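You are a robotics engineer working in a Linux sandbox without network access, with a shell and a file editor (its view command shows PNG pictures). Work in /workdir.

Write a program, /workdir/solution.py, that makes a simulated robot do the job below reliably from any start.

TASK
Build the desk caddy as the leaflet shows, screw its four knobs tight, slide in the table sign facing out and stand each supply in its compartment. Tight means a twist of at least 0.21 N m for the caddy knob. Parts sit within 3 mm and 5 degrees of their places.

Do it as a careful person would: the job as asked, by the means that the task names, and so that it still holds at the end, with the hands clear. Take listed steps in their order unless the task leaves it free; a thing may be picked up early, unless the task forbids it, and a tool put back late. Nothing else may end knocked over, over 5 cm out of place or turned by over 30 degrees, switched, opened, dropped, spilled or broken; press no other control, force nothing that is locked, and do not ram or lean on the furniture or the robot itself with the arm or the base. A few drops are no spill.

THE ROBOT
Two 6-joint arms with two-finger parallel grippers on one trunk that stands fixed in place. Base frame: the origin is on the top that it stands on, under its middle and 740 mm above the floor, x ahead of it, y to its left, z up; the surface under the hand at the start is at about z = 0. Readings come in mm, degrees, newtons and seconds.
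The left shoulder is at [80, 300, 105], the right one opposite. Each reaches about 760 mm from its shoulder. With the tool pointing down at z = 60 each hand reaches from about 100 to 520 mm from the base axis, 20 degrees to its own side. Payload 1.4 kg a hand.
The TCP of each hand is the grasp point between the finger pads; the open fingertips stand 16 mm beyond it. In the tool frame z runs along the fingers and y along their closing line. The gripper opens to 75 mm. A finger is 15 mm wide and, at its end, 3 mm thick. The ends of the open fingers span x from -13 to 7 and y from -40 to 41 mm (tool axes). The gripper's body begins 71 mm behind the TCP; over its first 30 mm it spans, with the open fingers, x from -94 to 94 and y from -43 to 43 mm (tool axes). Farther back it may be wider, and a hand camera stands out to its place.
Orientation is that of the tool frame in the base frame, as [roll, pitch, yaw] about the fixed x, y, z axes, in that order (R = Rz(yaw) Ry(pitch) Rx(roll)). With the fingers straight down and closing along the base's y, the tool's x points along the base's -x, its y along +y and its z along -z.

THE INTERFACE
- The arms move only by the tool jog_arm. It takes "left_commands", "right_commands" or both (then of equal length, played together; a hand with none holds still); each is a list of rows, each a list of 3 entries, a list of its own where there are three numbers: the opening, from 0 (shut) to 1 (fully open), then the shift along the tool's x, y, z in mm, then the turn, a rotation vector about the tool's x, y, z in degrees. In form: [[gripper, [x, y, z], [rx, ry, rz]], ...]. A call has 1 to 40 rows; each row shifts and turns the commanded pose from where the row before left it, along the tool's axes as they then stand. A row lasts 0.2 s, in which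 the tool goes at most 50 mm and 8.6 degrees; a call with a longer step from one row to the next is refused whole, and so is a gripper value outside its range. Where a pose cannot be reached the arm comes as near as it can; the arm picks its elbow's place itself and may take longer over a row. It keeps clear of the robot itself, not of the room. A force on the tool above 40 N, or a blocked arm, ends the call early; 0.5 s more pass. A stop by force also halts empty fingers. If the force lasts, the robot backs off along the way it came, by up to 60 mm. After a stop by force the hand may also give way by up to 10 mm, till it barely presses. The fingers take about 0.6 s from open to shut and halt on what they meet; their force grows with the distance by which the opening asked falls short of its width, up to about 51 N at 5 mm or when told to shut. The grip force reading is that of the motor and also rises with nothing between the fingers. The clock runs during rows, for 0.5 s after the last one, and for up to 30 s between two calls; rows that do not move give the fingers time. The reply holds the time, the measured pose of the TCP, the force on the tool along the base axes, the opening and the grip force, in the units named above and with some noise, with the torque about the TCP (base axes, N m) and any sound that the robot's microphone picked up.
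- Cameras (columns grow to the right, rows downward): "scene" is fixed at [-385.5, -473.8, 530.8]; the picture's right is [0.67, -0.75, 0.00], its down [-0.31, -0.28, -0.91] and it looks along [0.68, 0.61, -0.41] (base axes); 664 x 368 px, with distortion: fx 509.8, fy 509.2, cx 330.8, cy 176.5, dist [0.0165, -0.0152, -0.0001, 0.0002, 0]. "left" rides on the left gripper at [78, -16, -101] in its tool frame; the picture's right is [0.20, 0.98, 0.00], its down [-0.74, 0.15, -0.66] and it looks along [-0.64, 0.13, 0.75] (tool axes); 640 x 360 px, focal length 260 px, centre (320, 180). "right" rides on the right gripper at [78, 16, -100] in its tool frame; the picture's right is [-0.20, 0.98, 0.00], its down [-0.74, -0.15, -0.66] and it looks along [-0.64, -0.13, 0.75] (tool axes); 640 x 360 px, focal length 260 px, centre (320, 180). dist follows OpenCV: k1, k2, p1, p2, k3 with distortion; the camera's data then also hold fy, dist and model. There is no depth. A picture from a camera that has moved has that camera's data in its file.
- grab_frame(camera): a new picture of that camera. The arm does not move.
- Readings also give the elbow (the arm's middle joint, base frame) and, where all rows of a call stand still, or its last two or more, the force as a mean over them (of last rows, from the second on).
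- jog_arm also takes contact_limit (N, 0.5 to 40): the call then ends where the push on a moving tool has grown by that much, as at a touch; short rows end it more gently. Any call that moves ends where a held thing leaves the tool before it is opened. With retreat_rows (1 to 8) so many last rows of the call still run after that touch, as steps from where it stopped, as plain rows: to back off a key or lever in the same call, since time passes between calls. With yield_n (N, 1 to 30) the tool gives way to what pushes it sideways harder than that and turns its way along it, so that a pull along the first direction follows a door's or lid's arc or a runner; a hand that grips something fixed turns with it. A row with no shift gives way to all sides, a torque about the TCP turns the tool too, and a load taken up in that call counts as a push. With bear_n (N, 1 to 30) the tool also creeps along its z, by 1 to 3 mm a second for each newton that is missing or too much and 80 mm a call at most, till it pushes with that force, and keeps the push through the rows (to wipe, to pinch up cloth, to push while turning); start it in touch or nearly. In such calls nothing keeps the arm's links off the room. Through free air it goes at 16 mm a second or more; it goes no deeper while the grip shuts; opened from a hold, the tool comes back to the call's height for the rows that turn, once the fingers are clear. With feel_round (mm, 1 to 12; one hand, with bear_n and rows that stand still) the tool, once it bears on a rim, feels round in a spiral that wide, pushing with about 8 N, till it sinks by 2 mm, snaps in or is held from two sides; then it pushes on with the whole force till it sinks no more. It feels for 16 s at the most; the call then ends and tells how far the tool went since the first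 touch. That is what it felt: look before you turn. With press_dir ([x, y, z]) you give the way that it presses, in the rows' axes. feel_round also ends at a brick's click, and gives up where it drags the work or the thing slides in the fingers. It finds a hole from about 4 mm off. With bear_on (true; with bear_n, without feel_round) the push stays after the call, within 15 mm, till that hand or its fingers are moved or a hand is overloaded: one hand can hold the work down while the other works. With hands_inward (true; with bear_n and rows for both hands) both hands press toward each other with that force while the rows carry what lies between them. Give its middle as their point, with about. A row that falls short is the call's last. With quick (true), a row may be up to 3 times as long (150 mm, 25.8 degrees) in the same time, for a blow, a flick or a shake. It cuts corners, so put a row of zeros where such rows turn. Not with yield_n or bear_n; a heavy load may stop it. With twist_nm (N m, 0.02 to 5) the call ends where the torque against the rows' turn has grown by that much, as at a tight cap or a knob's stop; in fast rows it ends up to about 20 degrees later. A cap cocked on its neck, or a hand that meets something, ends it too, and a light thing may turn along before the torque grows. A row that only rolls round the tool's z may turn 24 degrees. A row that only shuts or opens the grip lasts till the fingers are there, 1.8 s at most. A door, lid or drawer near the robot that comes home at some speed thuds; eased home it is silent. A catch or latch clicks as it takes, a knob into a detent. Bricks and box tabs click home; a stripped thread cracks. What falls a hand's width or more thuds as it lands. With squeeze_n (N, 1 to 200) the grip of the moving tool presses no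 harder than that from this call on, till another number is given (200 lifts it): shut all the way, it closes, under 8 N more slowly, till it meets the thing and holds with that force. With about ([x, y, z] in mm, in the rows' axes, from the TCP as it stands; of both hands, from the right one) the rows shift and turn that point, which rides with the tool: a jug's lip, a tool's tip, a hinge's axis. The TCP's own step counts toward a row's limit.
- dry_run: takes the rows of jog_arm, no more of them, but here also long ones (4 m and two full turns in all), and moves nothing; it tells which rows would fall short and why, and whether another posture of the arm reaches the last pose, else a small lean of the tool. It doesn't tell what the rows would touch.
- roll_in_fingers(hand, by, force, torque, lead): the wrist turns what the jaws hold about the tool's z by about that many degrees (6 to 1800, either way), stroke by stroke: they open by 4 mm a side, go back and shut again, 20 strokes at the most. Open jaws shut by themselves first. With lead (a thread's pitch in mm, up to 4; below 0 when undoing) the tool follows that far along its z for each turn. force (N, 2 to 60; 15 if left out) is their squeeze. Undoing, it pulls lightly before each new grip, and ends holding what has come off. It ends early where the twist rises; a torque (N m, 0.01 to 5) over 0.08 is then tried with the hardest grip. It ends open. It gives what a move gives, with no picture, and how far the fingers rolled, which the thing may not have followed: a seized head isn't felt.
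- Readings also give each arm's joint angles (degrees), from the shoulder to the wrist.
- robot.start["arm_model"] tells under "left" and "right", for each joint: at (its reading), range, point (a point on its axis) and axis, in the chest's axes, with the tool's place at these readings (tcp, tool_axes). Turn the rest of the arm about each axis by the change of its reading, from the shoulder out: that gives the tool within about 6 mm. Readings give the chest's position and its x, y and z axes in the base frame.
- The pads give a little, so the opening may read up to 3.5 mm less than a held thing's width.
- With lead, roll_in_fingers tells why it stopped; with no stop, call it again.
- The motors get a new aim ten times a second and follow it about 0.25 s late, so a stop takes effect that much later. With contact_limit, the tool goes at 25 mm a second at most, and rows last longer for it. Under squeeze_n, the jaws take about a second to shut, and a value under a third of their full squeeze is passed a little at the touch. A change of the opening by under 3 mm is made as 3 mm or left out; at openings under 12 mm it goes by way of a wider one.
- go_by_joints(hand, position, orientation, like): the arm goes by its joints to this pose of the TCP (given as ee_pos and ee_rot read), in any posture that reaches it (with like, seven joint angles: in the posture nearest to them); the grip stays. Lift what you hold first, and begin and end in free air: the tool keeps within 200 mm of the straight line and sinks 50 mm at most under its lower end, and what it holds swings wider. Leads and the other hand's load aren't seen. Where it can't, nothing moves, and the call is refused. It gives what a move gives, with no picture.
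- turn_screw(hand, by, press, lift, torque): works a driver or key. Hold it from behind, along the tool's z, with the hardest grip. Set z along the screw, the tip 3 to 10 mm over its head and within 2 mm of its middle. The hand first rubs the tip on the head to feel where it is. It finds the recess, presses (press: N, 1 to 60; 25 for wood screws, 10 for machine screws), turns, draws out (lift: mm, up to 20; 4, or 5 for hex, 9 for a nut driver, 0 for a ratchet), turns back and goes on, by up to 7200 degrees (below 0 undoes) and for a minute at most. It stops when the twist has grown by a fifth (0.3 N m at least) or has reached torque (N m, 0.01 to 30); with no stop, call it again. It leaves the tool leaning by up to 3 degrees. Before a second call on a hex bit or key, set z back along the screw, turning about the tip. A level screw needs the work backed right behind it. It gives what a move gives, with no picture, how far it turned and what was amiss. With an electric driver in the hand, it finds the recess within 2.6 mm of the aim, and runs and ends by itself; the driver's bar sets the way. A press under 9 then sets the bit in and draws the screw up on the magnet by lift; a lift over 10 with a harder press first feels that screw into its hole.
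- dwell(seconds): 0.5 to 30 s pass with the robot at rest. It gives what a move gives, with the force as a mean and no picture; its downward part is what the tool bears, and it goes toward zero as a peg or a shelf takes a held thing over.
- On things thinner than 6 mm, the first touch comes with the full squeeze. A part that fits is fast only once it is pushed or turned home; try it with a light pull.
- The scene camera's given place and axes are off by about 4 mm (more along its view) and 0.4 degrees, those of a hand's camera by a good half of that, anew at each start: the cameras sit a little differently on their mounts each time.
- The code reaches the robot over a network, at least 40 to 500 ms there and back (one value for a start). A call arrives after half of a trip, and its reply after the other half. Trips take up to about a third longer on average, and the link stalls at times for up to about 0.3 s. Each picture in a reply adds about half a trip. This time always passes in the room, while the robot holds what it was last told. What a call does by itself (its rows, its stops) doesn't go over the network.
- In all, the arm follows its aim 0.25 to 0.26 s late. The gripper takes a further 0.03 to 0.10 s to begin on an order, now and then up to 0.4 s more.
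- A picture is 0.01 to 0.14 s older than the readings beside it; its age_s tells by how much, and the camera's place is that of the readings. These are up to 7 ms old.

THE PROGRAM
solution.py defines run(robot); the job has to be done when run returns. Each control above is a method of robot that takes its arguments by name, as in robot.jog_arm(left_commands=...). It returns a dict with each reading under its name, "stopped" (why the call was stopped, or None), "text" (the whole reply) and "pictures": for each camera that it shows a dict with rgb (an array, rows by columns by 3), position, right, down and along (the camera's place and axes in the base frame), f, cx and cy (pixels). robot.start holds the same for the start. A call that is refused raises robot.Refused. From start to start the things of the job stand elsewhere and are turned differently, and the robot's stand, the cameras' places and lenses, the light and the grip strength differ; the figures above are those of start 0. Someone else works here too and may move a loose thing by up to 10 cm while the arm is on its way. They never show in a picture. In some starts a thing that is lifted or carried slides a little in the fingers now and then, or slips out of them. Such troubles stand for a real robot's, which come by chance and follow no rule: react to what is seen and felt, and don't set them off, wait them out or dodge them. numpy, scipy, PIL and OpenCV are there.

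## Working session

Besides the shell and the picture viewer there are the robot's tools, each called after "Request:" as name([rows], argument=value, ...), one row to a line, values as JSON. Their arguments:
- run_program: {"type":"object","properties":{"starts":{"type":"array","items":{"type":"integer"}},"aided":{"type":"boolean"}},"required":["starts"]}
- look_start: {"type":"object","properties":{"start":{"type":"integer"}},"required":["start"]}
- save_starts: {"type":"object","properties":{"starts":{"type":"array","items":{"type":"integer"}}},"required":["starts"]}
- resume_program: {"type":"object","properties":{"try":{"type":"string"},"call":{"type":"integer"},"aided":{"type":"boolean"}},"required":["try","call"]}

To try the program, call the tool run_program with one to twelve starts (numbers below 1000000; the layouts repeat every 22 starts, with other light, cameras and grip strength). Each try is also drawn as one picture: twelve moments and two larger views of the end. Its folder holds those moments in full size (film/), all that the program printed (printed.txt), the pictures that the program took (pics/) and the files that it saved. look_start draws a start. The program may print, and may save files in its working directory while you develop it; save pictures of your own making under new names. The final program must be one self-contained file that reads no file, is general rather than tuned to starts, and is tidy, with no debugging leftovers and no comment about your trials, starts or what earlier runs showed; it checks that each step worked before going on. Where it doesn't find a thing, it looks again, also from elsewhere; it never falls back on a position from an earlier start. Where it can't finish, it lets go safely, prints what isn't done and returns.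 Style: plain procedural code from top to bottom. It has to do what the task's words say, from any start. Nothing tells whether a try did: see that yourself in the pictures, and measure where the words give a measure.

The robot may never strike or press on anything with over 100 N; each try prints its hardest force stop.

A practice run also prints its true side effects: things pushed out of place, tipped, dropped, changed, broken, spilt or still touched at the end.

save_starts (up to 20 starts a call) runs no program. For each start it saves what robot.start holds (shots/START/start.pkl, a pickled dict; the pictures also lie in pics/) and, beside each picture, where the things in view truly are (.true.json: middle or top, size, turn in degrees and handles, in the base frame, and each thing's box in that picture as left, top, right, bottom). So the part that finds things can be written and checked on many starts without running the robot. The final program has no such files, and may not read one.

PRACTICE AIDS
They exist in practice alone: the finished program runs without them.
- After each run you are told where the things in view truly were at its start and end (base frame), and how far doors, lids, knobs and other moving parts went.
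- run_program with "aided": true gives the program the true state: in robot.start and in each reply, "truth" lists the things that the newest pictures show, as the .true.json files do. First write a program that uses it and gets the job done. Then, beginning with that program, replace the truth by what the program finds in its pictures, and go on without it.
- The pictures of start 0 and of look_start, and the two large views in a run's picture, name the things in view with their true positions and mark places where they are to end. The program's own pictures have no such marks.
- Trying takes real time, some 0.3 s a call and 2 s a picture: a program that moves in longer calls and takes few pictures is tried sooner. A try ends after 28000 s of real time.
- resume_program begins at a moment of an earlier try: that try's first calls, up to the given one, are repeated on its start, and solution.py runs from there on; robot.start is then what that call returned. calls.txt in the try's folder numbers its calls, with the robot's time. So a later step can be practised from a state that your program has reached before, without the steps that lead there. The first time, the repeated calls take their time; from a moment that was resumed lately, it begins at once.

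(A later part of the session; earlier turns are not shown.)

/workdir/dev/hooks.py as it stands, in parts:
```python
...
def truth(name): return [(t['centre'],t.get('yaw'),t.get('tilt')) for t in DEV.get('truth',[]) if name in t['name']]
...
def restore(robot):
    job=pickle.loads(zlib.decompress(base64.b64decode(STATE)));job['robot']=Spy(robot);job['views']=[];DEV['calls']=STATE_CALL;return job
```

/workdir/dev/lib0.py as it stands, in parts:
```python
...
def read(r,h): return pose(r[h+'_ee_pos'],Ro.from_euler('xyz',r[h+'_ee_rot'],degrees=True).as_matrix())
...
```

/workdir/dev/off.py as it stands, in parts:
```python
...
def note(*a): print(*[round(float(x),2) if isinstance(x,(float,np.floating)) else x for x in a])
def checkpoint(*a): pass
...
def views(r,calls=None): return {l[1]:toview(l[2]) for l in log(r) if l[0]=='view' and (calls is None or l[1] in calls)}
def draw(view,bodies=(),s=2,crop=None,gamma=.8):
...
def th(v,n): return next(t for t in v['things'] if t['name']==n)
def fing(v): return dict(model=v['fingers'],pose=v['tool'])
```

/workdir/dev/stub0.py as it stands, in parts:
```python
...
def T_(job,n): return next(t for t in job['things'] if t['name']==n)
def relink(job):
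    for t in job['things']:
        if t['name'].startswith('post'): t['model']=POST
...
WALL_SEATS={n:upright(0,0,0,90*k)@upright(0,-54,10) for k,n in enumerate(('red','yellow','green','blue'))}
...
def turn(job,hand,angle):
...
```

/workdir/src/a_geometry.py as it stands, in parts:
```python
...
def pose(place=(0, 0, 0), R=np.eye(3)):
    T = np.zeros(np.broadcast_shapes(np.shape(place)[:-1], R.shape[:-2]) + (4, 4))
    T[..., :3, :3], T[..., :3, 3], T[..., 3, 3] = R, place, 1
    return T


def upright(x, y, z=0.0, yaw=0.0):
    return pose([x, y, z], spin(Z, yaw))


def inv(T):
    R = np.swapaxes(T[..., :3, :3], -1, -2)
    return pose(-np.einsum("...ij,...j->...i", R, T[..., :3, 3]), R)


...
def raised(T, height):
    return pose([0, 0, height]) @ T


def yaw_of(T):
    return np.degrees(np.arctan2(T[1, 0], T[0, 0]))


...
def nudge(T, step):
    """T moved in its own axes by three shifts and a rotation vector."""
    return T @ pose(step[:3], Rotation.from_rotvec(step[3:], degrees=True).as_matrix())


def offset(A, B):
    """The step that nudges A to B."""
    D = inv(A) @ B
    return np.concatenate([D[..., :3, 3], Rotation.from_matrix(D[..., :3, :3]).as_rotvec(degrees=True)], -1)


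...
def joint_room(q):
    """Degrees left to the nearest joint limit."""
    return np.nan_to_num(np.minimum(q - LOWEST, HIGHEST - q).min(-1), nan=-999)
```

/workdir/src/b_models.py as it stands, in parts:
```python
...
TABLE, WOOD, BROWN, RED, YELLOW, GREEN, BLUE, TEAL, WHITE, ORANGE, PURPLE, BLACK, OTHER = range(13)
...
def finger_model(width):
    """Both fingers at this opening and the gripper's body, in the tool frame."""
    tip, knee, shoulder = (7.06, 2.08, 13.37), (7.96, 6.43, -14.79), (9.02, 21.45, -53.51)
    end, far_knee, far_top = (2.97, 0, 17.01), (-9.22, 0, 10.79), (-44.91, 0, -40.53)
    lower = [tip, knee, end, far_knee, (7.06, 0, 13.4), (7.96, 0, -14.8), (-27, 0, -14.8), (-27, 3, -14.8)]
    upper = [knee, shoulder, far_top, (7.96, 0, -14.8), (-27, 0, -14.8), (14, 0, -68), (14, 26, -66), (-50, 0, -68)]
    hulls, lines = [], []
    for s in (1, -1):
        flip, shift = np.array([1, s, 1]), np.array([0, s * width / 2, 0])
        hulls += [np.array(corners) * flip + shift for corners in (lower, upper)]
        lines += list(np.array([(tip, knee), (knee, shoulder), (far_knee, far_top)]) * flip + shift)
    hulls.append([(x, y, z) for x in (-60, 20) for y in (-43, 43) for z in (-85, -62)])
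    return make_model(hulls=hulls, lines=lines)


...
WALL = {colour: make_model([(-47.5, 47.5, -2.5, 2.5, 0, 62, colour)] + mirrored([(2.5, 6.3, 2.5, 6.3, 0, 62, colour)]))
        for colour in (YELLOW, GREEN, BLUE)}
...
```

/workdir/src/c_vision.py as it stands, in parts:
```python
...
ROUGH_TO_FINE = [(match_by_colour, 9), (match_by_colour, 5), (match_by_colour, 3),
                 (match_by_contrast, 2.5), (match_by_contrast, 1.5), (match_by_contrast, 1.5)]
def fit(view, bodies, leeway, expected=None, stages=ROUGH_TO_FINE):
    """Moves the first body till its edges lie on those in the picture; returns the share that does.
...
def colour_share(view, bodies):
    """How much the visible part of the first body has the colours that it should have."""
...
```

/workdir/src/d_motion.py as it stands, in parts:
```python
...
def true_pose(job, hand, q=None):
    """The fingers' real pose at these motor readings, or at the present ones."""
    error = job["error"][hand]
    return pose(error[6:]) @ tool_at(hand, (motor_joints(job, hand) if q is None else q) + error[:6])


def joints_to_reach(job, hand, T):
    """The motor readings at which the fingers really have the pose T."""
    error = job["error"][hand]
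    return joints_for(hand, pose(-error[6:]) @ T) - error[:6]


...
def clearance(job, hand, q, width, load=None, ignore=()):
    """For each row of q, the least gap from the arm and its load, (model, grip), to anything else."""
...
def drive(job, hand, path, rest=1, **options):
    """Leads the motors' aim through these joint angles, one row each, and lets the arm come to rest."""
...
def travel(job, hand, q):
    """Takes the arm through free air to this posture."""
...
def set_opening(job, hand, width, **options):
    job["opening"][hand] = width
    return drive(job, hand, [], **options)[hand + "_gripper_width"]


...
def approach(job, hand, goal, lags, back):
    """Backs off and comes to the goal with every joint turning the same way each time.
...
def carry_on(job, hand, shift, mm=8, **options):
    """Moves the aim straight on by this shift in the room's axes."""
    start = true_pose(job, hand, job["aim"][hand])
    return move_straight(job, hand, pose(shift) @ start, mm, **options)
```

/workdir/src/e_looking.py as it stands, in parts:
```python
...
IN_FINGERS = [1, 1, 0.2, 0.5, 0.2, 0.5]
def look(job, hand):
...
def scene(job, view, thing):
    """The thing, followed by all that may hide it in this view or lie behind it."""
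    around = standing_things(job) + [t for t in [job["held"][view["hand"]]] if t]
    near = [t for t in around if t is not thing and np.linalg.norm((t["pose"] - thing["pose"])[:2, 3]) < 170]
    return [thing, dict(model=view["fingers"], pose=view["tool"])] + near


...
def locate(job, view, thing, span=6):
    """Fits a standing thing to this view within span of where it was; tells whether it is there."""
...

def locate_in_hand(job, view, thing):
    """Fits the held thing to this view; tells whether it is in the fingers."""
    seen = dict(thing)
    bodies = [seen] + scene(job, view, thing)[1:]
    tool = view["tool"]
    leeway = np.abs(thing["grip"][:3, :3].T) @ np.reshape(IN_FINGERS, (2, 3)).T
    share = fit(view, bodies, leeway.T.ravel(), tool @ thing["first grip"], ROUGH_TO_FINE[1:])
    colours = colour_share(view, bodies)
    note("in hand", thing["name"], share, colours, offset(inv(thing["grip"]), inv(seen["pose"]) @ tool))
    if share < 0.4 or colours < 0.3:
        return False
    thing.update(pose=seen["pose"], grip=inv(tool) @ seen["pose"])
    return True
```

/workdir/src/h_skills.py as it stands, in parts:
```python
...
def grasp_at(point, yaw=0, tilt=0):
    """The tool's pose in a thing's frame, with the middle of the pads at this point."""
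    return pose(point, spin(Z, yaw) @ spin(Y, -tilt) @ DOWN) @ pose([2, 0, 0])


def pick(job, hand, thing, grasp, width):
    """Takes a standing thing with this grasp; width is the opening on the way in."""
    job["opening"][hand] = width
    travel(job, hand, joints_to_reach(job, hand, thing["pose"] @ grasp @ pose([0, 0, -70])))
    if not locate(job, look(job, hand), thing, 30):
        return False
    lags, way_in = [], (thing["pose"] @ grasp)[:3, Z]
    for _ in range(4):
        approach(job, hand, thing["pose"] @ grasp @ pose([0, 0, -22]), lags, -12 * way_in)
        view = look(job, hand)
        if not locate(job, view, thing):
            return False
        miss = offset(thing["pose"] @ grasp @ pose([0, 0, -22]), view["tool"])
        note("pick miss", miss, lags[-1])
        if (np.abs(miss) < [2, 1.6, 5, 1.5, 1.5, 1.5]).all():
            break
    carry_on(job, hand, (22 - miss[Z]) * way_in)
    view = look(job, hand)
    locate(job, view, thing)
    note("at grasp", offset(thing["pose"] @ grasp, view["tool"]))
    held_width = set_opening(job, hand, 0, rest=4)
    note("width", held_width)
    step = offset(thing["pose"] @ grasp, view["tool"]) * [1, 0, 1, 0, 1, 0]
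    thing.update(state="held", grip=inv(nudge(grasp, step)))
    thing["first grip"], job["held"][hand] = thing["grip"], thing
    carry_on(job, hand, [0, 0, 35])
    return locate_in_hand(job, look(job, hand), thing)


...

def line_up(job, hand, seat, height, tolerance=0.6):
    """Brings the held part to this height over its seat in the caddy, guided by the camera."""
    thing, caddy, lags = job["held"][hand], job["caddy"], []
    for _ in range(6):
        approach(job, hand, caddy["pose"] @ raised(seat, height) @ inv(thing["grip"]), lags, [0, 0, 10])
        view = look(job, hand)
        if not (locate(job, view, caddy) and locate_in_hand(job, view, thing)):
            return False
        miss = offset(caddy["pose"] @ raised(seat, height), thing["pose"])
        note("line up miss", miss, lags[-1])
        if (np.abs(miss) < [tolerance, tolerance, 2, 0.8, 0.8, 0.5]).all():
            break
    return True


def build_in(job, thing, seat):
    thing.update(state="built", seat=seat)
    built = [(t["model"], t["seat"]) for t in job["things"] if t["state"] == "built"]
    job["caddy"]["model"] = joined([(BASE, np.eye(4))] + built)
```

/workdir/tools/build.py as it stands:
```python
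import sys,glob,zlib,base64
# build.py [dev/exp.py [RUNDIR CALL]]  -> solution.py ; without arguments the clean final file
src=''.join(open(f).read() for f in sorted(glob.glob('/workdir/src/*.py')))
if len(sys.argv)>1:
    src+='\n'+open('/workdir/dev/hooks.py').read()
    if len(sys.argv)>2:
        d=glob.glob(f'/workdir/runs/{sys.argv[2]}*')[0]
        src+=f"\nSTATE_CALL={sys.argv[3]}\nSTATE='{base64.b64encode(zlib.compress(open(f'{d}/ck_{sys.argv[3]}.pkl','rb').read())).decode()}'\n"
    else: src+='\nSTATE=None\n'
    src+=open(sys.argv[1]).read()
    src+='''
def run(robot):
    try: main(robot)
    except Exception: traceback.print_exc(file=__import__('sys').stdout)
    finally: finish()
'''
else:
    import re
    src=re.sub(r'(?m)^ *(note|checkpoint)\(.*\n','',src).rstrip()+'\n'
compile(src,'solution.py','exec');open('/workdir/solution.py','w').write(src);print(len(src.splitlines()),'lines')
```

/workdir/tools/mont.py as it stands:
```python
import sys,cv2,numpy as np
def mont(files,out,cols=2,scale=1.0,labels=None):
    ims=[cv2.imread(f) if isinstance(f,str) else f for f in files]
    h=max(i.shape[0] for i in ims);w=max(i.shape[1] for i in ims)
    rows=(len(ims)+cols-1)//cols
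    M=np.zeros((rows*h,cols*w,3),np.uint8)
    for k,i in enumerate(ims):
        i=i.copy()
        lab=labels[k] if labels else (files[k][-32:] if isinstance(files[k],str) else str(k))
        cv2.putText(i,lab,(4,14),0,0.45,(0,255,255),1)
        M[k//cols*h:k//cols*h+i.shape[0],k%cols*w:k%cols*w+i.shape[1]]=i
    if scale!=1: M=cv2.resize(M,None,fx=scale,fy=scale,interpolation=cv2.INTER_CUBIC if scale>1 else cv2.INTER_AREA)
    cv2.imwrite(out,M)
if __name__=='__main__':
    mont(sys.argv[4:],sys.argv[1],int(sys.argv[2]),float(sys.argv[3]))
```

View /workdir/v/a.png

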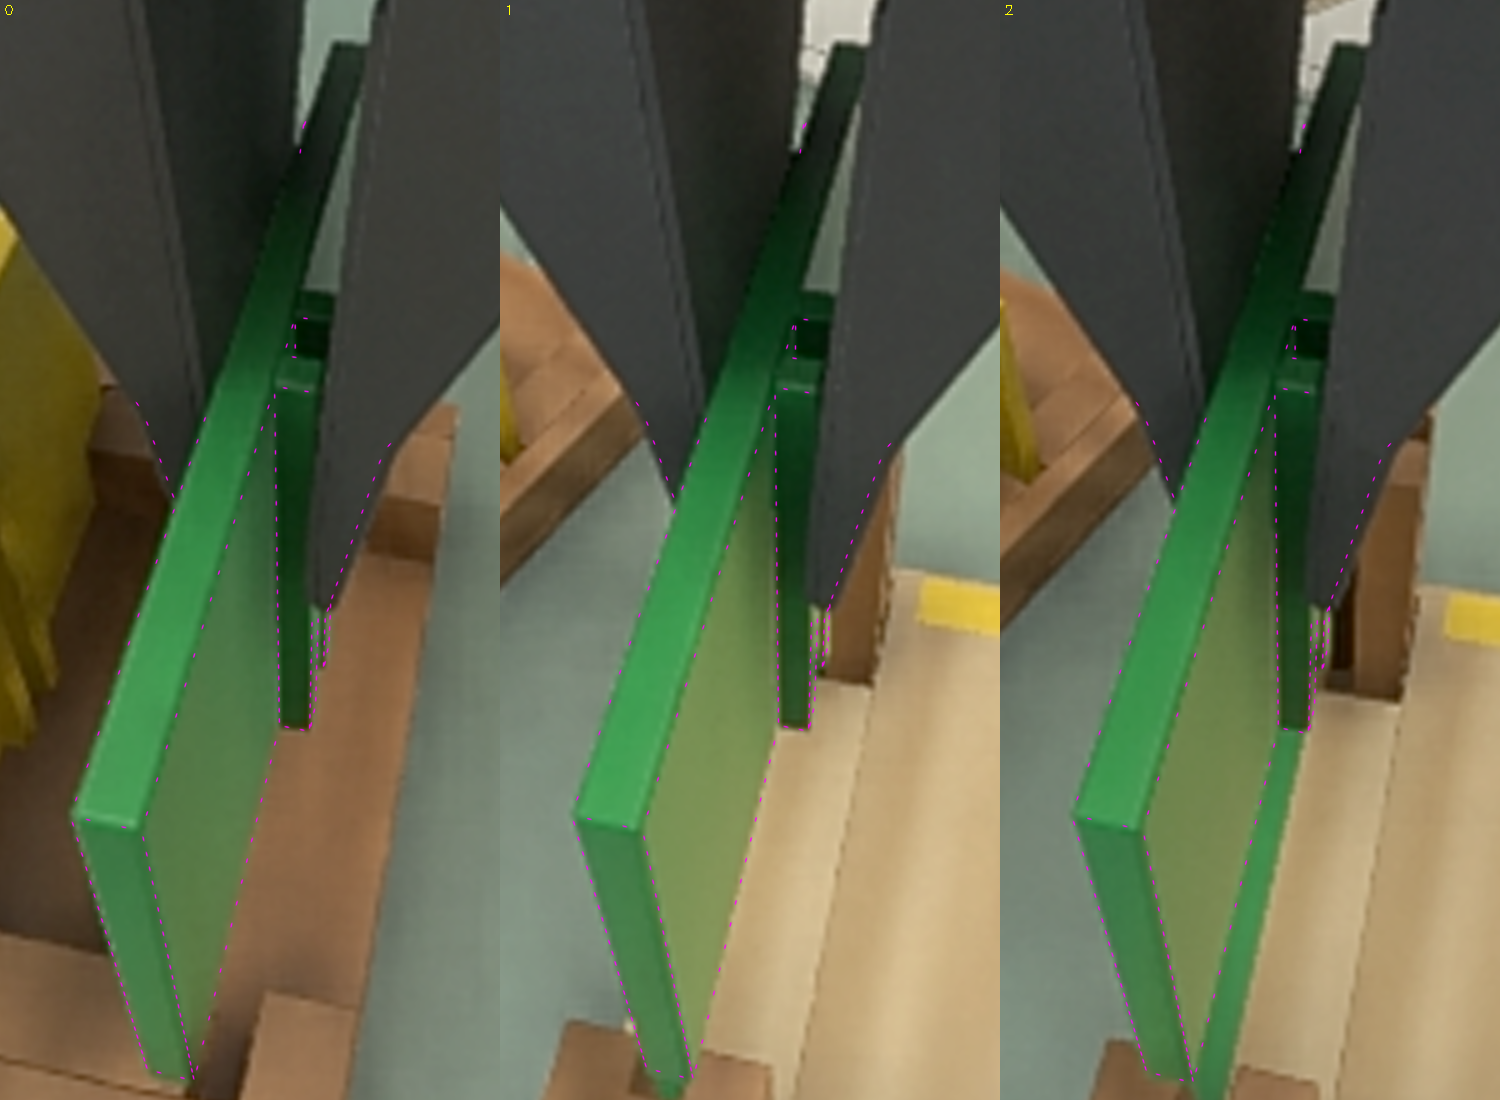

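```bash
cd /workdir && python3 - <<'E'
import re
s=open('src/b_models.py').read()
s=s.replace("for z in (-85, -62)])","for z in (-85, -70)])")
open('src/b_models.py','w').write(s)
s=open('src/e_looking.py').read()
a=s.index('def locate_in_hand')
s=s[:a]+'''def locate_in_hand(job, view, thing):
    """Fits the held thing to this view; tells whether it is in the fingers. The grip is the median of fits that agree."""
    seen, tool = dict(thing), view["tool"]
    bodies = [seen] + scene(job, view, thing)[1:]
    leeway = np.abs(thing["grip"][:3, :3].T) @ np.reshape(IN_FINGERS, (2, 3)).T
    share = fit(view, bodies, leeway.T.ravel(), tool @ thing["first grip"], ROUGH_TO_FINE[1:])
    colours = colour_share(view, bodies)
    note("in hand", thing["name"], share, colours, offset(tool @ thing["grip"], seen["pose"]))
    if share < 0.4 or colours < 0.3:
        return False
    slid = np.abs(offset(tool @ thing["grip"], seen["pose"])).max() > 1.5
    thing["fits"] = ([] if slid else thing["fits"][-4:]) + [offset(tool @ thing["first grip"], seen["pose"])]
    thing["grip"] = nudge(thing["first grip"], np.median(thing["fits"], 0))
    thing["pose"] = tool @ thing["grip"]
    return True


'''
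open('src/e_looking.py','w').write(s)
s=open('src/h_skills.py').read()
s=s.replace('thing.update(state="held", grip=inv(nudge(grasp, step)))','thing.update(state="held", grip=inv(nudge(grasp, step)), fits=[])')
s=s.replace("def pick(job, hand, thing, grasp, width):","def pick(job, hand, thing, grasp, width, squeeze=200):").replace("set_opening(job, hand, 0, rest=4)","set_opening(job, hand, 0, rest=6, squeeze_n=squeeze)").replace("carry_on(job, hand, [0, 0, 35])","carry_on(job, hand, [0, 0, 40])")
a=s.index('def line_up');b=s.index('def build_in')
s=s[:a]+'''SEARCH = [(0, 0), (0, 0.7), (0, -0.7), (0.7, 0), (-0.7, 0), (0, 0), (0.7, 1.2), (-0.7, -1.2), (-0.7, 1.2), (0.7, -1.2), (1.4, 0), (-1.4, 0)]


def from_seat(job, hand, seat):
    """How far the held part is from its seat in the caddy, along and about the seat's axes."""
    return offset(job["caddy"]["pose"] @ seat, true_pose(job, hand) @ job["held"][hand]["grip"])


def line_up(job, hand, place, tolerance, lags):
    """Brings the held part to this place over the caddy, guided by the camera."""
    thing, caddy = job["held"][hand], job["caddy"]
    for attempt in range(8):
        approach(job, hand, caddy["pose"] @ place @ inv(thing["grip"]), lags, [0, 0, 10])
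        view = look(job, hand)
        if not (locate(job, view, caddy) and locate_in_hand(job, view, thing)):
            return False
        miss = from_seat(job, hand, place)
        note("line up miss", miss, lags[-1])
        if (np.abs(miss) < np.array([tolerance, tolerance, 2.5, 0.9, 0.9, 0.6]) * (1 + attempt / 8)).all():
            break
    return True


def lower_to(job, hand, seat, height):
    """Lowers the held part toward this height over its seat; tells how high it has come to rest."""
    aimed = offset(job["caddy"]["pose"] @ seat, true_pose(job, hand, job["aim"][hand]) @ job["held"][hand]["grip"])[Z]
    carry_on(job, hand, [0, 0, height - aimed + job["sag"]], mm=4)
    note("lower", height, from_seat(job, hand, seat), job["reading"][hand + "_wrist_force"])
    return from_seat(job, hand, seat)[Z]


def jiggle(job, hand, seat, size):
    """Shifts and turns the held part a little each way, to free it from an edge."""
    frame, start = job["caddy"]["pose"] @ seat, true_pose(job, hand, job["aim"][hand])
    steps = size * np.array([(1, 0, 0), (0, 1, 1), (-1, 0, 0), (0, -1, -1), (1, 0, -1), (-1, 0, 1), (0, 0, 0)])
    poses = [frame @ upright(x, y, 0, yaw) @ inv(frame) @ start for x, y, yaw in steps]
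    drive(job, hand, joints_to_reach(job, hand, np.array(poses)))
    note("jiggle", from_seat(job, hand, seat))
    return from_seat(job, hand, seat)[Z]


def slide_down(job, hand, seat, start, end):
    """Leads the held part down between two heights, freeing it where it catches; tells whether it got there."""
    for height in np.linspace(start, end, int((start - end) / 9) + 2)[1:]:
        reached = lower_to(job, hand, seat, height - 3 * (height == end))
        for size in (1.5, 2.5):
            if reached > height + (1.8 if height == end else 3.5):
                reached = jiggle(job, hand, seat, size)
        if reached > height + (1.8 if height == end else 3.5):
            return False
    return True


def insert(job, hand, seat, entry, end, tolerance):
    """Feels for the mouth of the seat, entry above it, and slides the held part down to the height end."""
    thing, lags = job["held"][hand], []
    travel(job, hand, joints_to_reach(job, hand, job["caddy"]["pose"] @ raised(seat, entry + 20) @ inv(thing["grip"])))
    for x, y in SEARCH:
        if not line_up(job, hand, raised(seat @ upright(x, y), entry + 3), tolerance, lags):
            return False
        job["sag"] = true_pose(job, hand, job["aim"][hand])[Z, 3] - true_pose(job, hand)[Z, 3]
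        if lower_to(job, hand, seat, entry - 7) < entry - 3.5 and slide_down(job, hand, seat, entry - 7, end):
            return True
        lower_to(job, hand, seat, entry + 10)
        locate_in_hand(job, look(job, hand), thing)
    return False


def let_go(job, hand, wider=16, back=50):
    """Takes the push off, opens the fingers and draws them back."""
    carry_on(job, hand, [0, 0, true_pose(job, hand)[Z, 3] - true_pose(job, hand, job["aim"][hand])[Z, 3] + job["sag"]])
    set_opening(job, hand, job["reading"][hand + "_gripper_width"] + wider, rest=3)
    job["held"][hand] = None
    carry_on(job, hand, [0, 0, back], mm=15)


'''+s[b:]
open('src/h_skills.py','w').write(s)
E
cat >> dev/stub0.py <<'E'
def plate_grasps(z,xs=(0,),tilts=(0,15,30),centre=False):
    return [upright(x,0)@upright(0,0,0,y)@grasp_at([(0.4*t-8)*centre,0,z],0,t) for x in xs for y in (0,180) for t in tilts]
def options(job,hand,thing,grasps,seats,height,cpose,width=28):
    out=[]
    for g in grasps:
        for s in seats:
            P=np.array([thing['pose']@g,thing['pose']@g@pose([0,0,-70]),cpose@s@g,cpose@raised(s,height+20)@g])
            q=joints_to_reach(job,hand,P);r=joint_room(q).min()
            if r>4:
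                c=clearance(job,hand,q,width,ignore=[thing,job['caddy']]+[t for t in job['things'] if t['name']=='rack']).min()
                if c>0: out.append((min(r,15)+min(c,10)-.2*np.degrees(np.arccos(-g[2,2])),r,c,g,s))
    return sorted(out,key=lambda o:-o[0])
def do(job,hand,name,grasps,seats,entry,end=0,tol=.8,width=28,squeeze=200):
    t=T_(job,name);c=job['caddy']
    for a in sorted(range(-120,121,15),key=abs):
        o=options(job,hand,t,grasps,seats,entry,c['pose']@upright(0,0,0,a),width)
        if o and o[0][1]>10: break
    if a: turn(job,hand,a)
    o=options(job,hand,t,grasps,seats,entry,c['pose'],width)[0];note('PLAN',name,a,np.array(o[:3]),yaw_of(o[4]),np.degrees(np.arccos(-o[3][2,2])))
    assert pick(job,hand,t,o[3],width,squeeze);checkpoint(job,'picked '+name)
    assert insert(job,hand,o[4],entry,end,tol)
    return t,o[4]
def done(job,hand,t,s,name):
    let_go(job,hand);build_in(job,t,s);locate(job,look(job,hand),job['caddy']);note(truth('base'),truth(name));checkpoint(job,'placed '+name)
E
cat > dev/x3.py <<'E'
def main(robot):
    job=restore(robot);relink(job);hand='left';t=job['held'][hand];s=WALL_SEATS['green'];t['fits']=[]
    assert insert(job,hand,s,62.6,0,.8);done(job,hand,t,s,'green')
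    for n in ('blue','yellow','red'):
        t,s=do(job,hand,n,plate_grasps(46,centre=n=='red'),[WALL_SEATS[n]],62.6);done(job,hand,t,s,n)
    t,s=do(job,hand,'lower',plate_grasps(44),[upright(0,0,10,y) for y in (0,180)],62);done(job,hand,t,s,'lower')
    t,s=do(job,hand,'upper',plate_grasps(44,(-25,25),centre=True),[upright(0,0,10,y) for y in (90,270)],62);done(job,hand,t,s,'upper')
E
cat dev/stub0.py dev/x3.py > /tmp/x.py; python3 tools/build.py /tmp/x.py 015 182; ls runs | tail -3
```

```text
1124 lines
014_start0
015_start0
016_start0
```

Request:
resume_program(try="runs/015_start0", call=182, aided=true)

```text
start 0: the program ran to its end; ended at 558 s after 192 calls; force stops 0; side effects: caddy wall red is still touched; picture: runs/017_start0/film.png
truly, at the start (base frame, mm): caddy base middle [263.0, 215.0, 40.0], turned 87.0 degrees; corner post middle [325.0, 504.0, 33.0], turned 103.0 degrees; yellow caddy wall middle [294.0, 405.0, 36.0], turned -90.0 degrees; green caddy wall middle [338.0, 405.0, 36.0], turned -90.0 degrees; blue caddy wall middle [250.0, 405.0, 36.0], turned -90.0 degrees; lower divider middle [255.0, 45.0, 35.0], turned -90.0 degrees; upper divider middle [295.0, 45.0, 35.0], turned -90.0 degrees; table sign middle [190.0, 45.0, 30.0], turned -90.0 degrees; crayon tube middle [364.0, 60.0, 51.0], turned 76.0 degrees; glue stick middle [125.0, -156.0, 55.0], turned -11.0 degrees; glue bottle middle [73.0, 125.0, 65.0], turned -99.0 degrees; pencil tube middle [219.0, -61.0, 56.0], turned 62.0 degrees; caddy knob middle [404.0, 351.0, 7.0], turned 82.0 degrees; caddy knob middle [400.0, 182.0, 7.0], turned 50.0 degrees; caddy knob middle [140.0, -47.0, 7.0], turned 47.0 degrees; caddy knob middle [373.0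, -66.0, 7.0], turned 137.0 degrees
truly, at the end (base frame, mm): caddy base middle [271.0, 231.0, 40.0], turned 92.0 degrees; corner post middle [219.0, 175.0, 40.0], turned 2.0 degrees; corner post middle [327.0, 179.0, 40.0], turned 93.0 degrees; corner post middle [323.0, 288.0, 40.0], turned -178.0 degrees; corner post middle [214.0, 283.0, 40.0], turned -88.0 degrees; red caddy wall middle [325.0, 234.0, 112.0], turned 85.0 degrees; yellow caddy wall middle [268.0, 283.0, 41.0], turned -177.0 degrees; green caddy wall middle [219.0, 229.0, 41.0], turned -87.0 degrees; blue caddy wall middle [273.0, 179.0, 41.0], turned 2.0 degrees; lower divider middle [255.0, 45.0, 35.0], turned -90.0 degrees; upper divider middle [295.0, 45.0, 35.0], turned -90.0 degrees; table sign middle [190.0, 45.0, 30.0], turned -90.0 degrees; crayon tube middle [364.0, 60.0, 51.0], turned 76.0 degrees; glue stick middle [125.0, -156.0, 55.0], turned -11.0 degrees; glue bottle middle [73.0, 125.0, 65.0], turned -99.0 degrees; pencil tube middle [219.0, -61.0, 56.0], turned 62.0 degrees
95 68.44  0.1  -0.05  0.03] [-2.5, -0.8, -2.2]
[354 534s] in hand red 0.59 0.95 [-0.05 -0.03 -0.04 -0.69  0.11 -0.53]
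[356 536s] locate caddy 0.8 0.9 [ 0.05 -0.14 -0.07 -0.04  0.08  0.08]
[356 536s] in hand red 0.59 0.95 [-0.56 -0.27 -0.05 -0.27  0.01 -0.26]
[356 536s] line up miss [ 0.16  0.7  -1.98  0.09 -0.28 -0.19] [-0.16  0.25  0.56 -0.73  0.5  -0.12]
[357 538s] lower 55.6 [-0.    0.79 61.72 -0.71 -0.12 -0.19] [4.4, -2.4, 7.0]
[358 540s] lower 72.6 [ 0.72  2.15 70.94 -0.41 -0.21 -0.19] [-3.9, 0.3, -1.8]
[359 540s] in hand red 0.52 0.95 [ 0.61  0.35  0.04  0.66 -0.25  0.59]
[361 542s] locate caddy 0.83 0.88 [ 0.09  0.32 -0.06  0.04 -0.04 -0.03]
[361 542s] in hand red 0.6 0.95 [-0.03 -0.01 -0.01  0.33 -0.    0.33]
[361 542s] line up miss [-0.14  0.06  1.12  0.01  0.04  0.47] [-0.27  0.67  0.66 -0.84  0.45 -0.34]
[362 544s] lower 55.6 [ 1.39 -0.95 61.99  0.02 -0.16  0.47] [4.3, -1.5, 7.2]
[363 546s] lower 72.6 [ 2.26 -0.42 67.93  0.23 -0.25  0.47] [-2.3, 0.2, -2.1]
[364 546s] in hand red 0.63 0.95 [-0.   -0.02  0.01  0.08  0.    0.14]
[366 548s] locate caddy 0.79 0.89 [ 0.06 -0.3   0.07 -0.01  0.    0.07]
[366 548s] in hand red 0.58 0.95 [ 0.39  0.13  0.02 -0.24 -0.11 -0.13]
[366 548s] line up miss [-0.38  0.79 -1.94  0.5  -0.08 -0.21] [-0.2   0.03  0.65 -0.89  0.63 -0.03]
[367 550s] lower 55.6 [ 1.66 -0.13 61.86 -0.31  0.09 -0.2 ] [0.4, -1.2, 4.3]
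[368 552s] lower 72.6 [ 2.14  0.37 70.22 -0.2  -0.01 -0.2 ] [-1.9, -0.4, -2.5]
[369 552s] in hand red 0.55 0.95 [ 0.3   0.02  0.02 -0.5  -0.01 -0.21]
[371 554s] locate caddy 0.8 0.89 [-0.27  0.01 -0.06 -0.02  0.01 -0.02]
[371 554s] in hand red 0.57 0.96 [-0.21 -0.06  0.03  0.23 -0.06  0.24]
[371 554s] line up miss [-0.09 -0.34  1.64 -0.31  0.3   0.02] [-0.1   0.71  0.61 -0.77  0.68 -0.06]
[372 556s] lower 55.6 [-0.84 -1.84 61.82 -1.01  0.37  0.03] [3.0, -3.2, 6.1]
[373 558s] lower 72.6 [-0.2  -0.56 69.12 -0.3   0.09  0.02] [-3.8, 0.1, -2.0]
[374 558s] in hand red 0.59 0.96 [-0.04 -0.11  0.01 -0.14 -0.04 -0.01]
Traceback (most recent call last):
  File "solution.py", line 1122, in run
    try: main(robot)
         ~~~~^^^^^^^
  File "solution.py", line 1117, in main
    t,s=do(job,hand,n,plate_grasps(46,centre=n=='red'),[WALL_SEATS[n]],62.6);done(job,hand,t,s,n)
        ~~^^^^^^^^^^^^^^^^^^^^^^^^^^^^^^^^^^^^^^^^^^^^^^^^^^^^^^^^^^^^^^^^^^
  File "solution.py", line 1109, in do
    assert insert(job,hand,o[4],entry,end,tol)
           ~~~~~~^^^^^^^^^^^^^^^^^^^^^^^^^^^^^
AssertionError
[374 558s] real time 344.65
```

```bash
cd /workdir && grep -v -E "locate caddy|lower 72.6" runs/017*/printed.txt | cut -c1-125 | sed 's/\] \[-\?[0-9 .-]*\]$/]/' | head -135
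```

```text
[185 288s] in hand green 0.89 0.64 [ 0.27  0.18  0.03  0.19 -0.08  0.07]
[185 288s] line up miss [ 0.25  1.05  3.05  0.52 -0.02  0.27]
[187 291s] in hand green 0.86 0.61 [ 0.4   0.14  0.02  0.18 -0.16  0.16]
[187 291s] line up miss [ 0.42 -0.11  0.43  0.47 -0.25  0.2 ]
[188 293s] lower 55.6 [-0.48  0.11 55.26  0.46 -0.06  0.01] [0.1, -0.1, 1.4]
[189 294s] lower 47.66 [-0.45  0.6  47.14  0.46 -0.16 -0.09] [-0.3, -0.3, 1.7]
[190 295s] lower 39.71 [ 0.13 -0.4  39.33  0.46 -0.16  0.01] [0.1, -0.5, 1.5]
[191 297s] lower 31.77 [ 0.24 -0.67 30.63  0.45 -0.06  0.01] [0.6, -0.9, 1.5]
[192 298s] lower 23.83 [ 0.42  0.44 23.73  0.55  0.05 -0.19] [-3.3, 0.9, 1.1]
[193 299s] lower 15.89 [-0.78  0.33 16.6   0.46 -0.06 -0.09] [-0.2, 1.1, 2.1]
[194 300s] lower 7.94 [-1.   -0.19  7.69  0.55  0.04  0.01] [0.8, -0.9, 2.2]
[195 302s] lower -3.0 [-0.54  0.82 -0.83  0.46  0.04 -0.19] [1.7, 0.3, 5.4]
[199 306s] [([267.0, 216.0, 40.0], 21.0, 0)] [([249.0, 265.0, 41.0], -159.0, 0)]
[199 306s] CHECKPOINT placed green
[199 306s] turn [25.73 10.73 56.51]
[206 316s] w 8.0
[207 321s] [-2.0, 1.8, 0.9]
[210 324s] [([268.0, 222.0, 40.0], -51.0, 0)]
[210 324s] PLAN blue -75 [19.   15.19 10.7 ] -90.0 30.0
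[212 329s] locate blue 0.95 0.71 [-3.32  2.92  1.05 -0.09  0.39 -0.24]
[214 332s] locate blue 0.91 0.59 [-0.3   0.05 -0.54 -0.15  0.42 -0.06]
[214 332s] pick miss [-0.35 -1.54 -3.09  0.72  1.01 -0.71]
[216 334s] locate blue 0.9 0.6 [ 0.08  0.    0.2   0.16 -0.08  0.09]
[216 334s] at grasp [-0.14 -2.32 -0.18  0.72  0.37 -0.11]
[217 336s] width 8.2
[219 338s] in hand blue 0.87 0.77 [-0.61 -2.3   0.1  -0.21  0.14 -0.1 ]
[219 338s] CHECKPOINT picked blue
[222 344s] in hand blue 0.85 0.87 [-0.2   0.05 -0.23  0.18 -0.05 -0.  ]
[222 344s] line up miss [ 3.49  2.24  2.12  0.51 -1.13 -0.31]
[224 346s] in hand blue 0.87 0.9 [-0.31  0.05 -0.21  0.15  0.01 -0.08]
[224 346s] line up miss [ 0.46 -0.39  0.11 -0.2  -0.11 -0.23]
[225 348s] lower 55.6 [ 0.44  0.01 55.62 -0.2  -0.11 -0.23] [0.3, -3.4, 2.2]
[226 350s] lower 47.66 [-0.94 -0.73 47.86 -0.12  0.09 -0.17] [1.6, -1.1, 2.0]
[227 351s] lower 39.71 [-1.08 -0.74 39.66 -0.04  0.09 -0.12] [2.1, -1.9, 2.0]
[228 352s] lower 31.77 [-0.79 -0.69 31.76  0.05  0.1  -0.16] [1.1, -2.6, 1.9]
[229 353s] lower 23.83 [-0.41 -0.05 24.76  0.14  0.1  -0.31] [0.6, -0.2, 1.9]
[230 354s] lower 15.89 [-0.86 -0.58 16.67  0.14  0.2  -0.11] [1.1, -1.4, 1.4]
[231 356s] lower 7.94 [-0.5  -0.53  8.86  0.31  0.2  -0.2 ] [0.1, -0.8, 1.8]
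[232 357s] lower -3.0 [-0.8  -0.4  -0.15  0.4   0.2  -0.15] [0.5, -2.2, 4.1]
[236 361s] [([268.0, 223.0, 40.0], -51.0, 0)] [([235.0, 263.0, 41.0], -141.0, 0)]
[236 361s] CHECKPOINT placed blue
[236 361s] turn [26.52 11.52 50.12]
[243 374s] w 8.2
[244 378s] [0.6, -1.6, 1.9]
[247 381s] [([268.0, 227.0, 40.0], 6.0, 0)]
[247 381s] PLAN yellow 60 [18.36 11.36 50.22] 90.0 15.0
[249 384s] locate yellow 0.79 0.94 [-2.28  3.47  1.65  0.5   0.32 -0.15]
[251 387s] locate yellow 0.86 0.94 [-3.26 -1.09 -2.64 -0.73  0.42 -0.34]
[251 387s] pick miss [ 1.34 -1.63 -7.11  1.37  0.95 -0.76]
[253 390s] locate yellow 0.9 0.93 [0.8  0.5  0.8  0.2  0.23 0.11]
[253 390s] pick miss [ 0.26  0.57  1.54 -0.3   0.13  0.31]
[255 392s] locate yellow 0.84 0.89 [-0.17 -0.04 -0.54 -0.07  0.15  0.04]
[255 392s] at grasp [-0.25 -0.24 -0.69  0.    0.05  0.22]
[256 394s] width 8.2
[258 396s] in hand yellow 0.84 0.96 [-0.21 -2.37 -0.21 -0.09  0.06 -0.43]
[258 396s] CHECKPOINT picked yellow
[261 405s] in hand yellow 0.89 0.94 [-0.01  0.02  0.14  0.08 -0.21  0.16]
[261 405s] line up miss [-0.52  4.19  0.88  0.27  0.05  0.51]
[263 407s] in hand yellow 0.8 0.95 [-0.18  0.   -0.15  0.08 -0.03  0.01]
[263 407s] line up miss [ 0.07 -1.25  3.16 -0.6   0.29  0.17]
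[265 410s] in hand yellow 0.83 0.95 [-0.16  0.03 -0.09  0.07 -0.01 -0.05]
[265 410s] line up miss [ 0.46 -0.82  2.33 -0.45  0.14 -0.06]
[266 412s] lower 55.6 [ 0.12 -0.95 56.23 -0.45  0.24 -0.07] [-0.8, -0.2, 0.5]
[267 413s] lower 47.66 [ 0.37 -1.24 47.75 -0.55  0.24 -0.04] [-1.4, 0.1, 1.6]
[268 414s] lower 39.71 [ 0.37 -1.22 39.94 -0.55  0.33 -0.04] [-0.3, -1.2, 1.8]
[269 416s] lower 31.77 [ 0.03 -1.09 31.6  -0.46  0.34 -0.07] [1.2, 0.1, 1.7]
[270 417s] lower 23.83 [-0.21 -1.02 24.79 -0.46  0.34 -0.07] [-0.3, -1.3, 1.3]
[271 418s] lower 15.89 [-0.11 -1.34 17.13 -0.26  0.25 -0.03] [0.1, -0.8, 1.8]
[272 419s] lower 7.94 [-0.32 -1.39  8.83 -0.36  0.35 -0.  ] [-0.1, -0.7, 2.3]
[273 421s] lower -3.0 [-0.43 -1.53 -1.04 -0.17  0.25 -0.06] [0.2, 0.0, 4.3]
[277 425s] [([268.0, 227.0, 40.0], 6.0, 0)] [([321.0, 233.0, 41.0], 95.0, 0)]
[277 425s] CHECKPOINT placed yellow
[277 425s] turn [25.74 10.74 52.92]
[284 436s] w 8.0
[285 441s] [4.0, -1.1, 3.3]
[288 444s] [([271.0, 231.0, 40.0], 92.0, 0)]
[288 444s] PLAN red 90 [17.51  7.51 72.8 ] 0.0 0.0
[290 447s] locate red 0.81 0.9 [-5.23 -0.52 -2.19 -0.12  0.94 -0.22]
[292 450s] locate red 0.75 0.89 [-1.35  0.11  0.49 -0.17  0.15 -0.19]
[292 450s] pick miss [ 0.16 -0.76 -2.81  0.76  0.63 -0.04]
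[294 452s] locate red 0.8 0.82 [ 0.37  0.37  0.58 -0.07  0.17  0.12]
[294 452s] at grasp [-1.12 -0.96 -0.8   0.92  0.61 -0.03]
[295 455s] width 11.8
[297 457s] in hand red 0.5 0.88 [ 0.05 -3.14  0.07 -0.56 -0.01 -1.2 ]
[297 457s] CHECKPOINT picked red
[300 466s] in hand red 0.66 0.94 [-0.58  0.16  0.06  0.85 -0.04 -0.23]
[300 466s] line up miss [-2.5   2.71  4.44 -0.12  1.17 -0.31]
[302 468s] in hand red 0.57 0.95 [ 1.43  0.44 -0.09  0.05  0.15  0.58]
[302 468s] line up miss [ 0.47  0.69 -0.14  0.22  0.07  0.06]
[303 470s] lower 55.6 [ 0.9  -0.3  62.53 -0.18 -0.05  0.07] [2.6, -3.9, 6.9]
[305 472s] in hand red 0.58 0.95 [ 0.84  0.24 -0.06  0.26  0.13  0.53]
[307 474s] in hand red 0.6 0.95 [ 0.17 -0.02 -0.04  0.23  0.03  0.27]
[307 474s] line up miss [-0.11  0.62 -0.31  0.43 -0.02  0.14]
[308 476s] lower 55.6 [ 0.76  0.4  61.88  0.03 -0.04  0.15] [2.6, -2.7, 7.5]
[310 478s] in hand red 0.58 0.95 [-0.09 -0.07  0.01  0.25 -0.02  0.16]
[312 480s] in hand red 0.54 0.95 [ 0.31  0.1  -0.01 -0.19  0.06  0.04]
[312 480s] line up miss [ 0.14 -1.02  0.45 -0.41 -0.14  0.11]
[314 483s] in hand red 0.54 0.95 [ 0.21  0.05  0.02 -0.1  -0.01  0.06]
[314 483s] line up miss [-0.07 -0.33  0.63 -0.01  0.01 -0.01]
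[315 485s] lower 55.6 [-0.01 -1.   62.23 -0.01  0.01 -0.01] [3.8, -3.9, 8.9]
[317 487s] in hand red 0.49 0.95 [ 0.35  0.13  0.04  0.37 -0.16  0.32]
[319 489s] in hand red 0.61 0.94 [-0.7  -0.28  0.03 -0.17 -0.12 -0.34]
[319 489s] line up miss [-0.88  1.61 -2.83  0.42 -0.1  -0.38]
[321 492s] in hand red 0.59 0.95 [ 0.03  0.3   0.01  0.75 -0.    0.22]
[321 492s] line up miss [ 0.8   0.02 -0.55  0.29  0.09  0.27]
[322 494s] lower 55.6 [ 1.87 -0.46 61.94 -0.11  0.07  0.18] [3.3, -2.1, 6.8]
[324 496s] in hand red 0.62 0.95 [ 0.07 -0.04  0.04  0.46 -0.01  0.37]
[326 498s] in hand red 0.55 0.95 [ 0.41  0.31  0.    0.63 -0.14  0.63]
[326 498s] line up miss [-0.48  0.66 -0.04  0.08 -0.22 -0.01]
[327 500s] lower 55.6 [-1.03 -0.61 61.81 -0.52 -0.14 -0.  ] [1.6, -3.0, 7.5]
[329 502s] in hand red 0.58 0.95 [ 0.02 -0.06  0.03 -0.01  0.06  0.02]
[331 504s] in hand red 0.55 0.94 [-0.15 -0.07 -0.04 -0.57  0.12 -0.41]
[331 504s] line up miss [ 0.57 -1.26  1.13 -0.48 -0.17  0.05]
[333 507s] in hand red 0.61 0.97 [-0.14 -0.07 -0.02 -0.17  0.04 -0.18]
[333 507s] line up miss [-1.01 -0.01  1.67 -0.3  -0.05  0.05]
[335 510s] in hand red 0.57 0.95 [-0.19 -0.04  0.    0.32  0.02  0.09]
[335 510s] line up miss [-0.22 -0.9   1.49 -0.13  0.17 -0.02]
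[336 511s] lower 55.6 [ 0.79 -0.47 61.97 -0.53  0.16 -0.01] [2.3, -2.8, 7.5]
[338 513s] in hand red 0.59 0.95 [-0.01  0.02 -0.02 -0.12 -0.01 -0.25]
[340 516s] in hand red 0.61 0.94 [ 0.76  0.32  0.07  0.19 -0.32  0.21]
[340 516s] line up miss [ 0.75 -0.14 -0.54  0.06  0.03 -0.07]
[341 518s] lower 55.6 [ 1.97  0.12 61.9  -0.14 -0.08 -0.07] [3.3, -3.2, 7.9]
[343 519s] in hand red 0.61 0.95 [ 0.07  0.09  0.05  0.46 -0.03  0.29]
[345 522s] in hand red 0.6 0.95 [ 0.14  0.04  0.03 -0.04 -0.03 -0.  ]
[345 522s] line up miss [ 0.02  1.22 -0.8   0.15 -0.09 -0.04]
[347 524s] in hand red 0.57 0.95 [-0.03 -0.15  0.    0.08  0.    0.1 ]
[347 524s] line up miss [-1.5  -0.49  0.73 -0.05  0.13 -0.02]
[349 527s] in hand red 0.54 0.95 [ 0.14 -0.08 -0.02 -0.84  0.09 -0.44]
[349 527s] line up miss [-1.1  -0.64  1.74 -0.12 -0.07 -0.13]
[351 530s] in hand red 0.58 0.96 [-0.04 -0.03 -0.   -0.22  0.   -0.21]
[351 530s] line up miss [-0.16  0.8  -0.87  0.19  0.06  0.03]
[352 532s] lower 55.6 [-0.55 -1.24 61.94  0.1  -0.04  0.03] [4.3, -2.8, 6.4]
[354 534s] in hand red 0.59 0.95 [-0.05 -0.03 -0.04 -0.69  0.11 -0.53]
[356 536s] in hand red 0.59 0.95 [-0.56 -0.27 -0.05 -0.27  0.01 -0.26]
[356 536s] line up miss [ 0.16  0.7  -1.98  0.09 -0.28 -0.19]
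```

```bash
cd /workdir && cat > /tmp/a.py <<'E'
exec(open('/workdir/dev/off.py').read())
V=views('017');ks=sorted(V);print(ks[-40:])
ims=[]
for k in (ks[-2],ks[-4],ks[-6]):
    v=V[k];ims.append(draw(v,[dict(model=WALL[RED],pose=th(v,'red')['pose']),fing(v)] if len(ims) else [],4,crop=(312,200,75,120)))
mont(ims,'/workdir/v/a.png',3)
E
python3 /tmp/a.py
```

```text
[277, 280, 282, 288, 290, 292, 294, 297, 300, 302, 305, 307, 310, 312, 314, 317, 319, 321, 324, 326, 329, 331, 333, 335, 338, 340, 343, 345, 347, 349, 351, 354, 356, 359, 361, 364, 366, 369, 371, 374]
```

View /workdir/v/a.png

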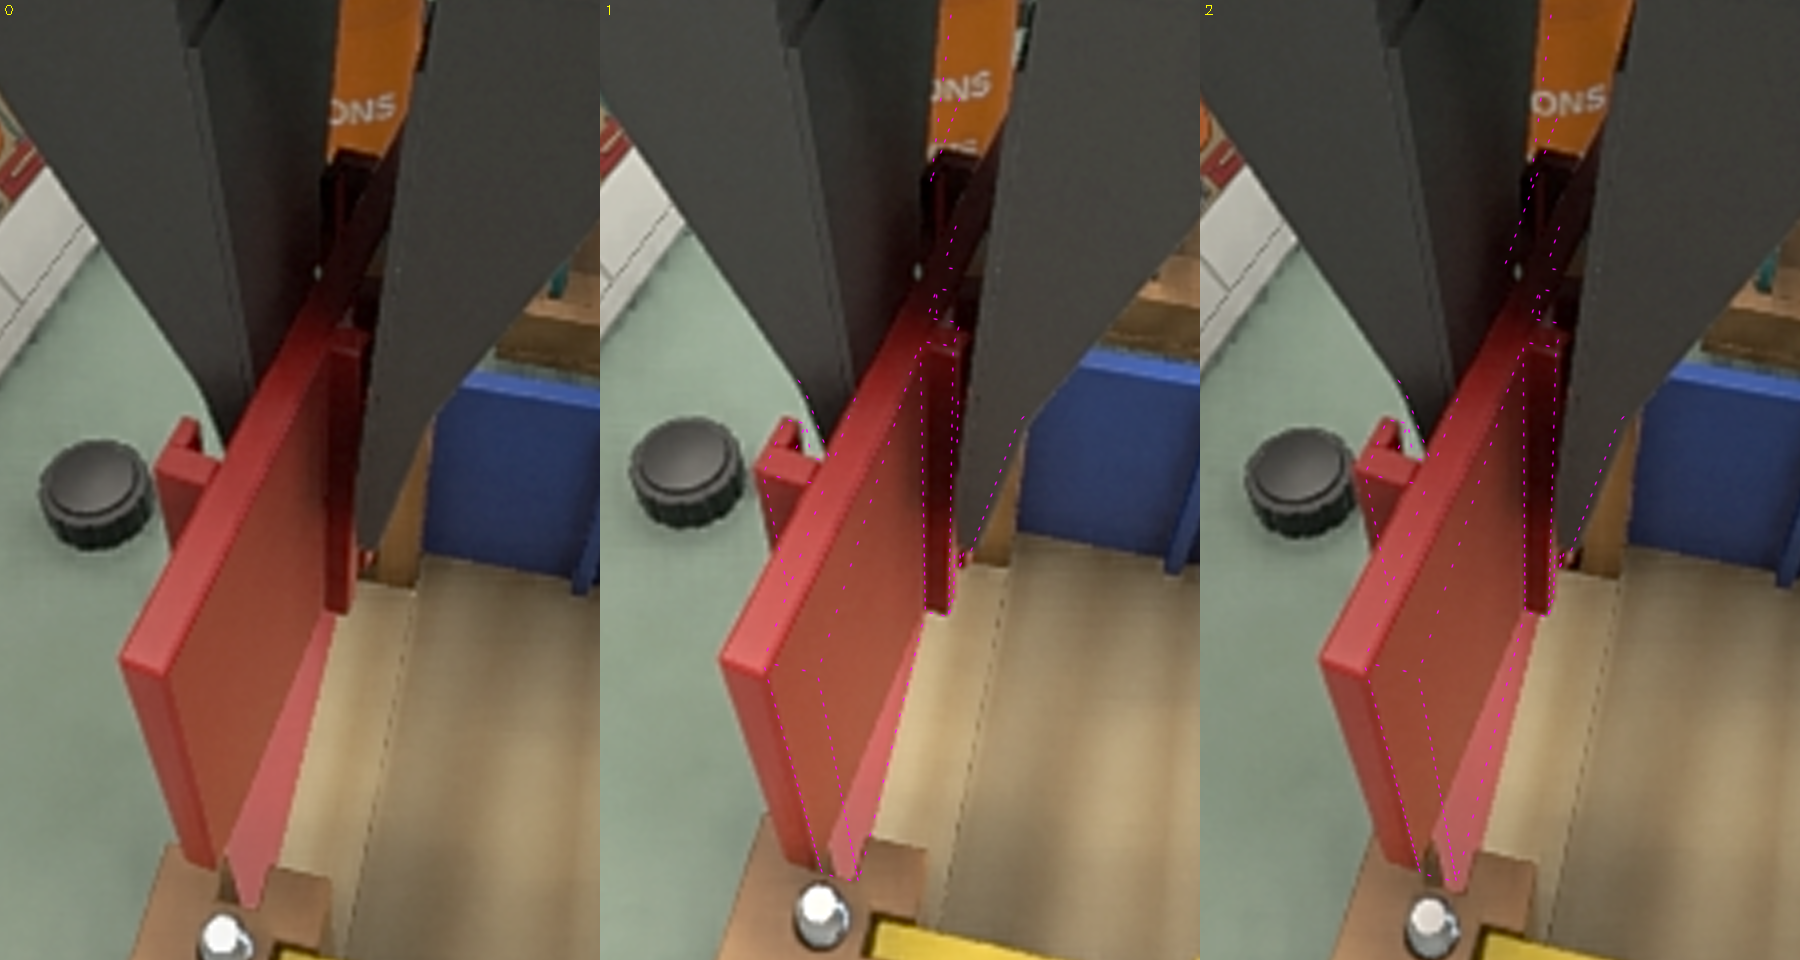

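```bash
cd /workdir && cat >> dev/stub0.py <<'E'
def plate_grasps(z,xs=(0,),tilts=(0,15,30),centre=False,y=0):
    return [upright(x,y)@upright(0,0,0,yaw)@grasp_at([(0.35*t-9)*centre,0,z],0,t) for x in xs for yaw in (0,180) for t in tilts]
E
cat > dev/x3.py <<'E'
def main(robot):
    job=restore(robot);relink(job);hand='left'
    t,s=do(job,hand,'red',plate_grasps(50,centre=True,y=2.3),[WALL_SEATS['red']],62.6);done(job,hand,t,s,'red')
    t,s=do(job,hand,'lower',plate_grasps(44),[upright(0,0,10,y) for y in (0,180)],62);done(job,hand,t,s,'lower')
    t,s=do(job,hand,'upper',plate_grasps(48,(-25,25),centre=True),[upright(0,0,10,y) for y in (90,270)],62);done(job,hand,t,s,'upper')
E
cat dev/stub0.py dev/x3.py > /tmp/x.py; python3 tools/build.py /tmp/x.py 017 277
cat > tools/pr.sh <<'E'
#!/bin/bash
# pr.sh RUN [grep -v pattern] : short print-out
grep -v -E "${2:-^$}" /workdir/runs/$(printf %03d $((10#$1)))_*/printed.txt | sed -E 's/(miss \[[^]]*\]) \[.*/\1/; s/  +/ /g; s/\[ /[/g; s/ \]/]/g' | cut -c1-170
E
chmod +x tools/pr.sh
```

```text
1124 lines
```

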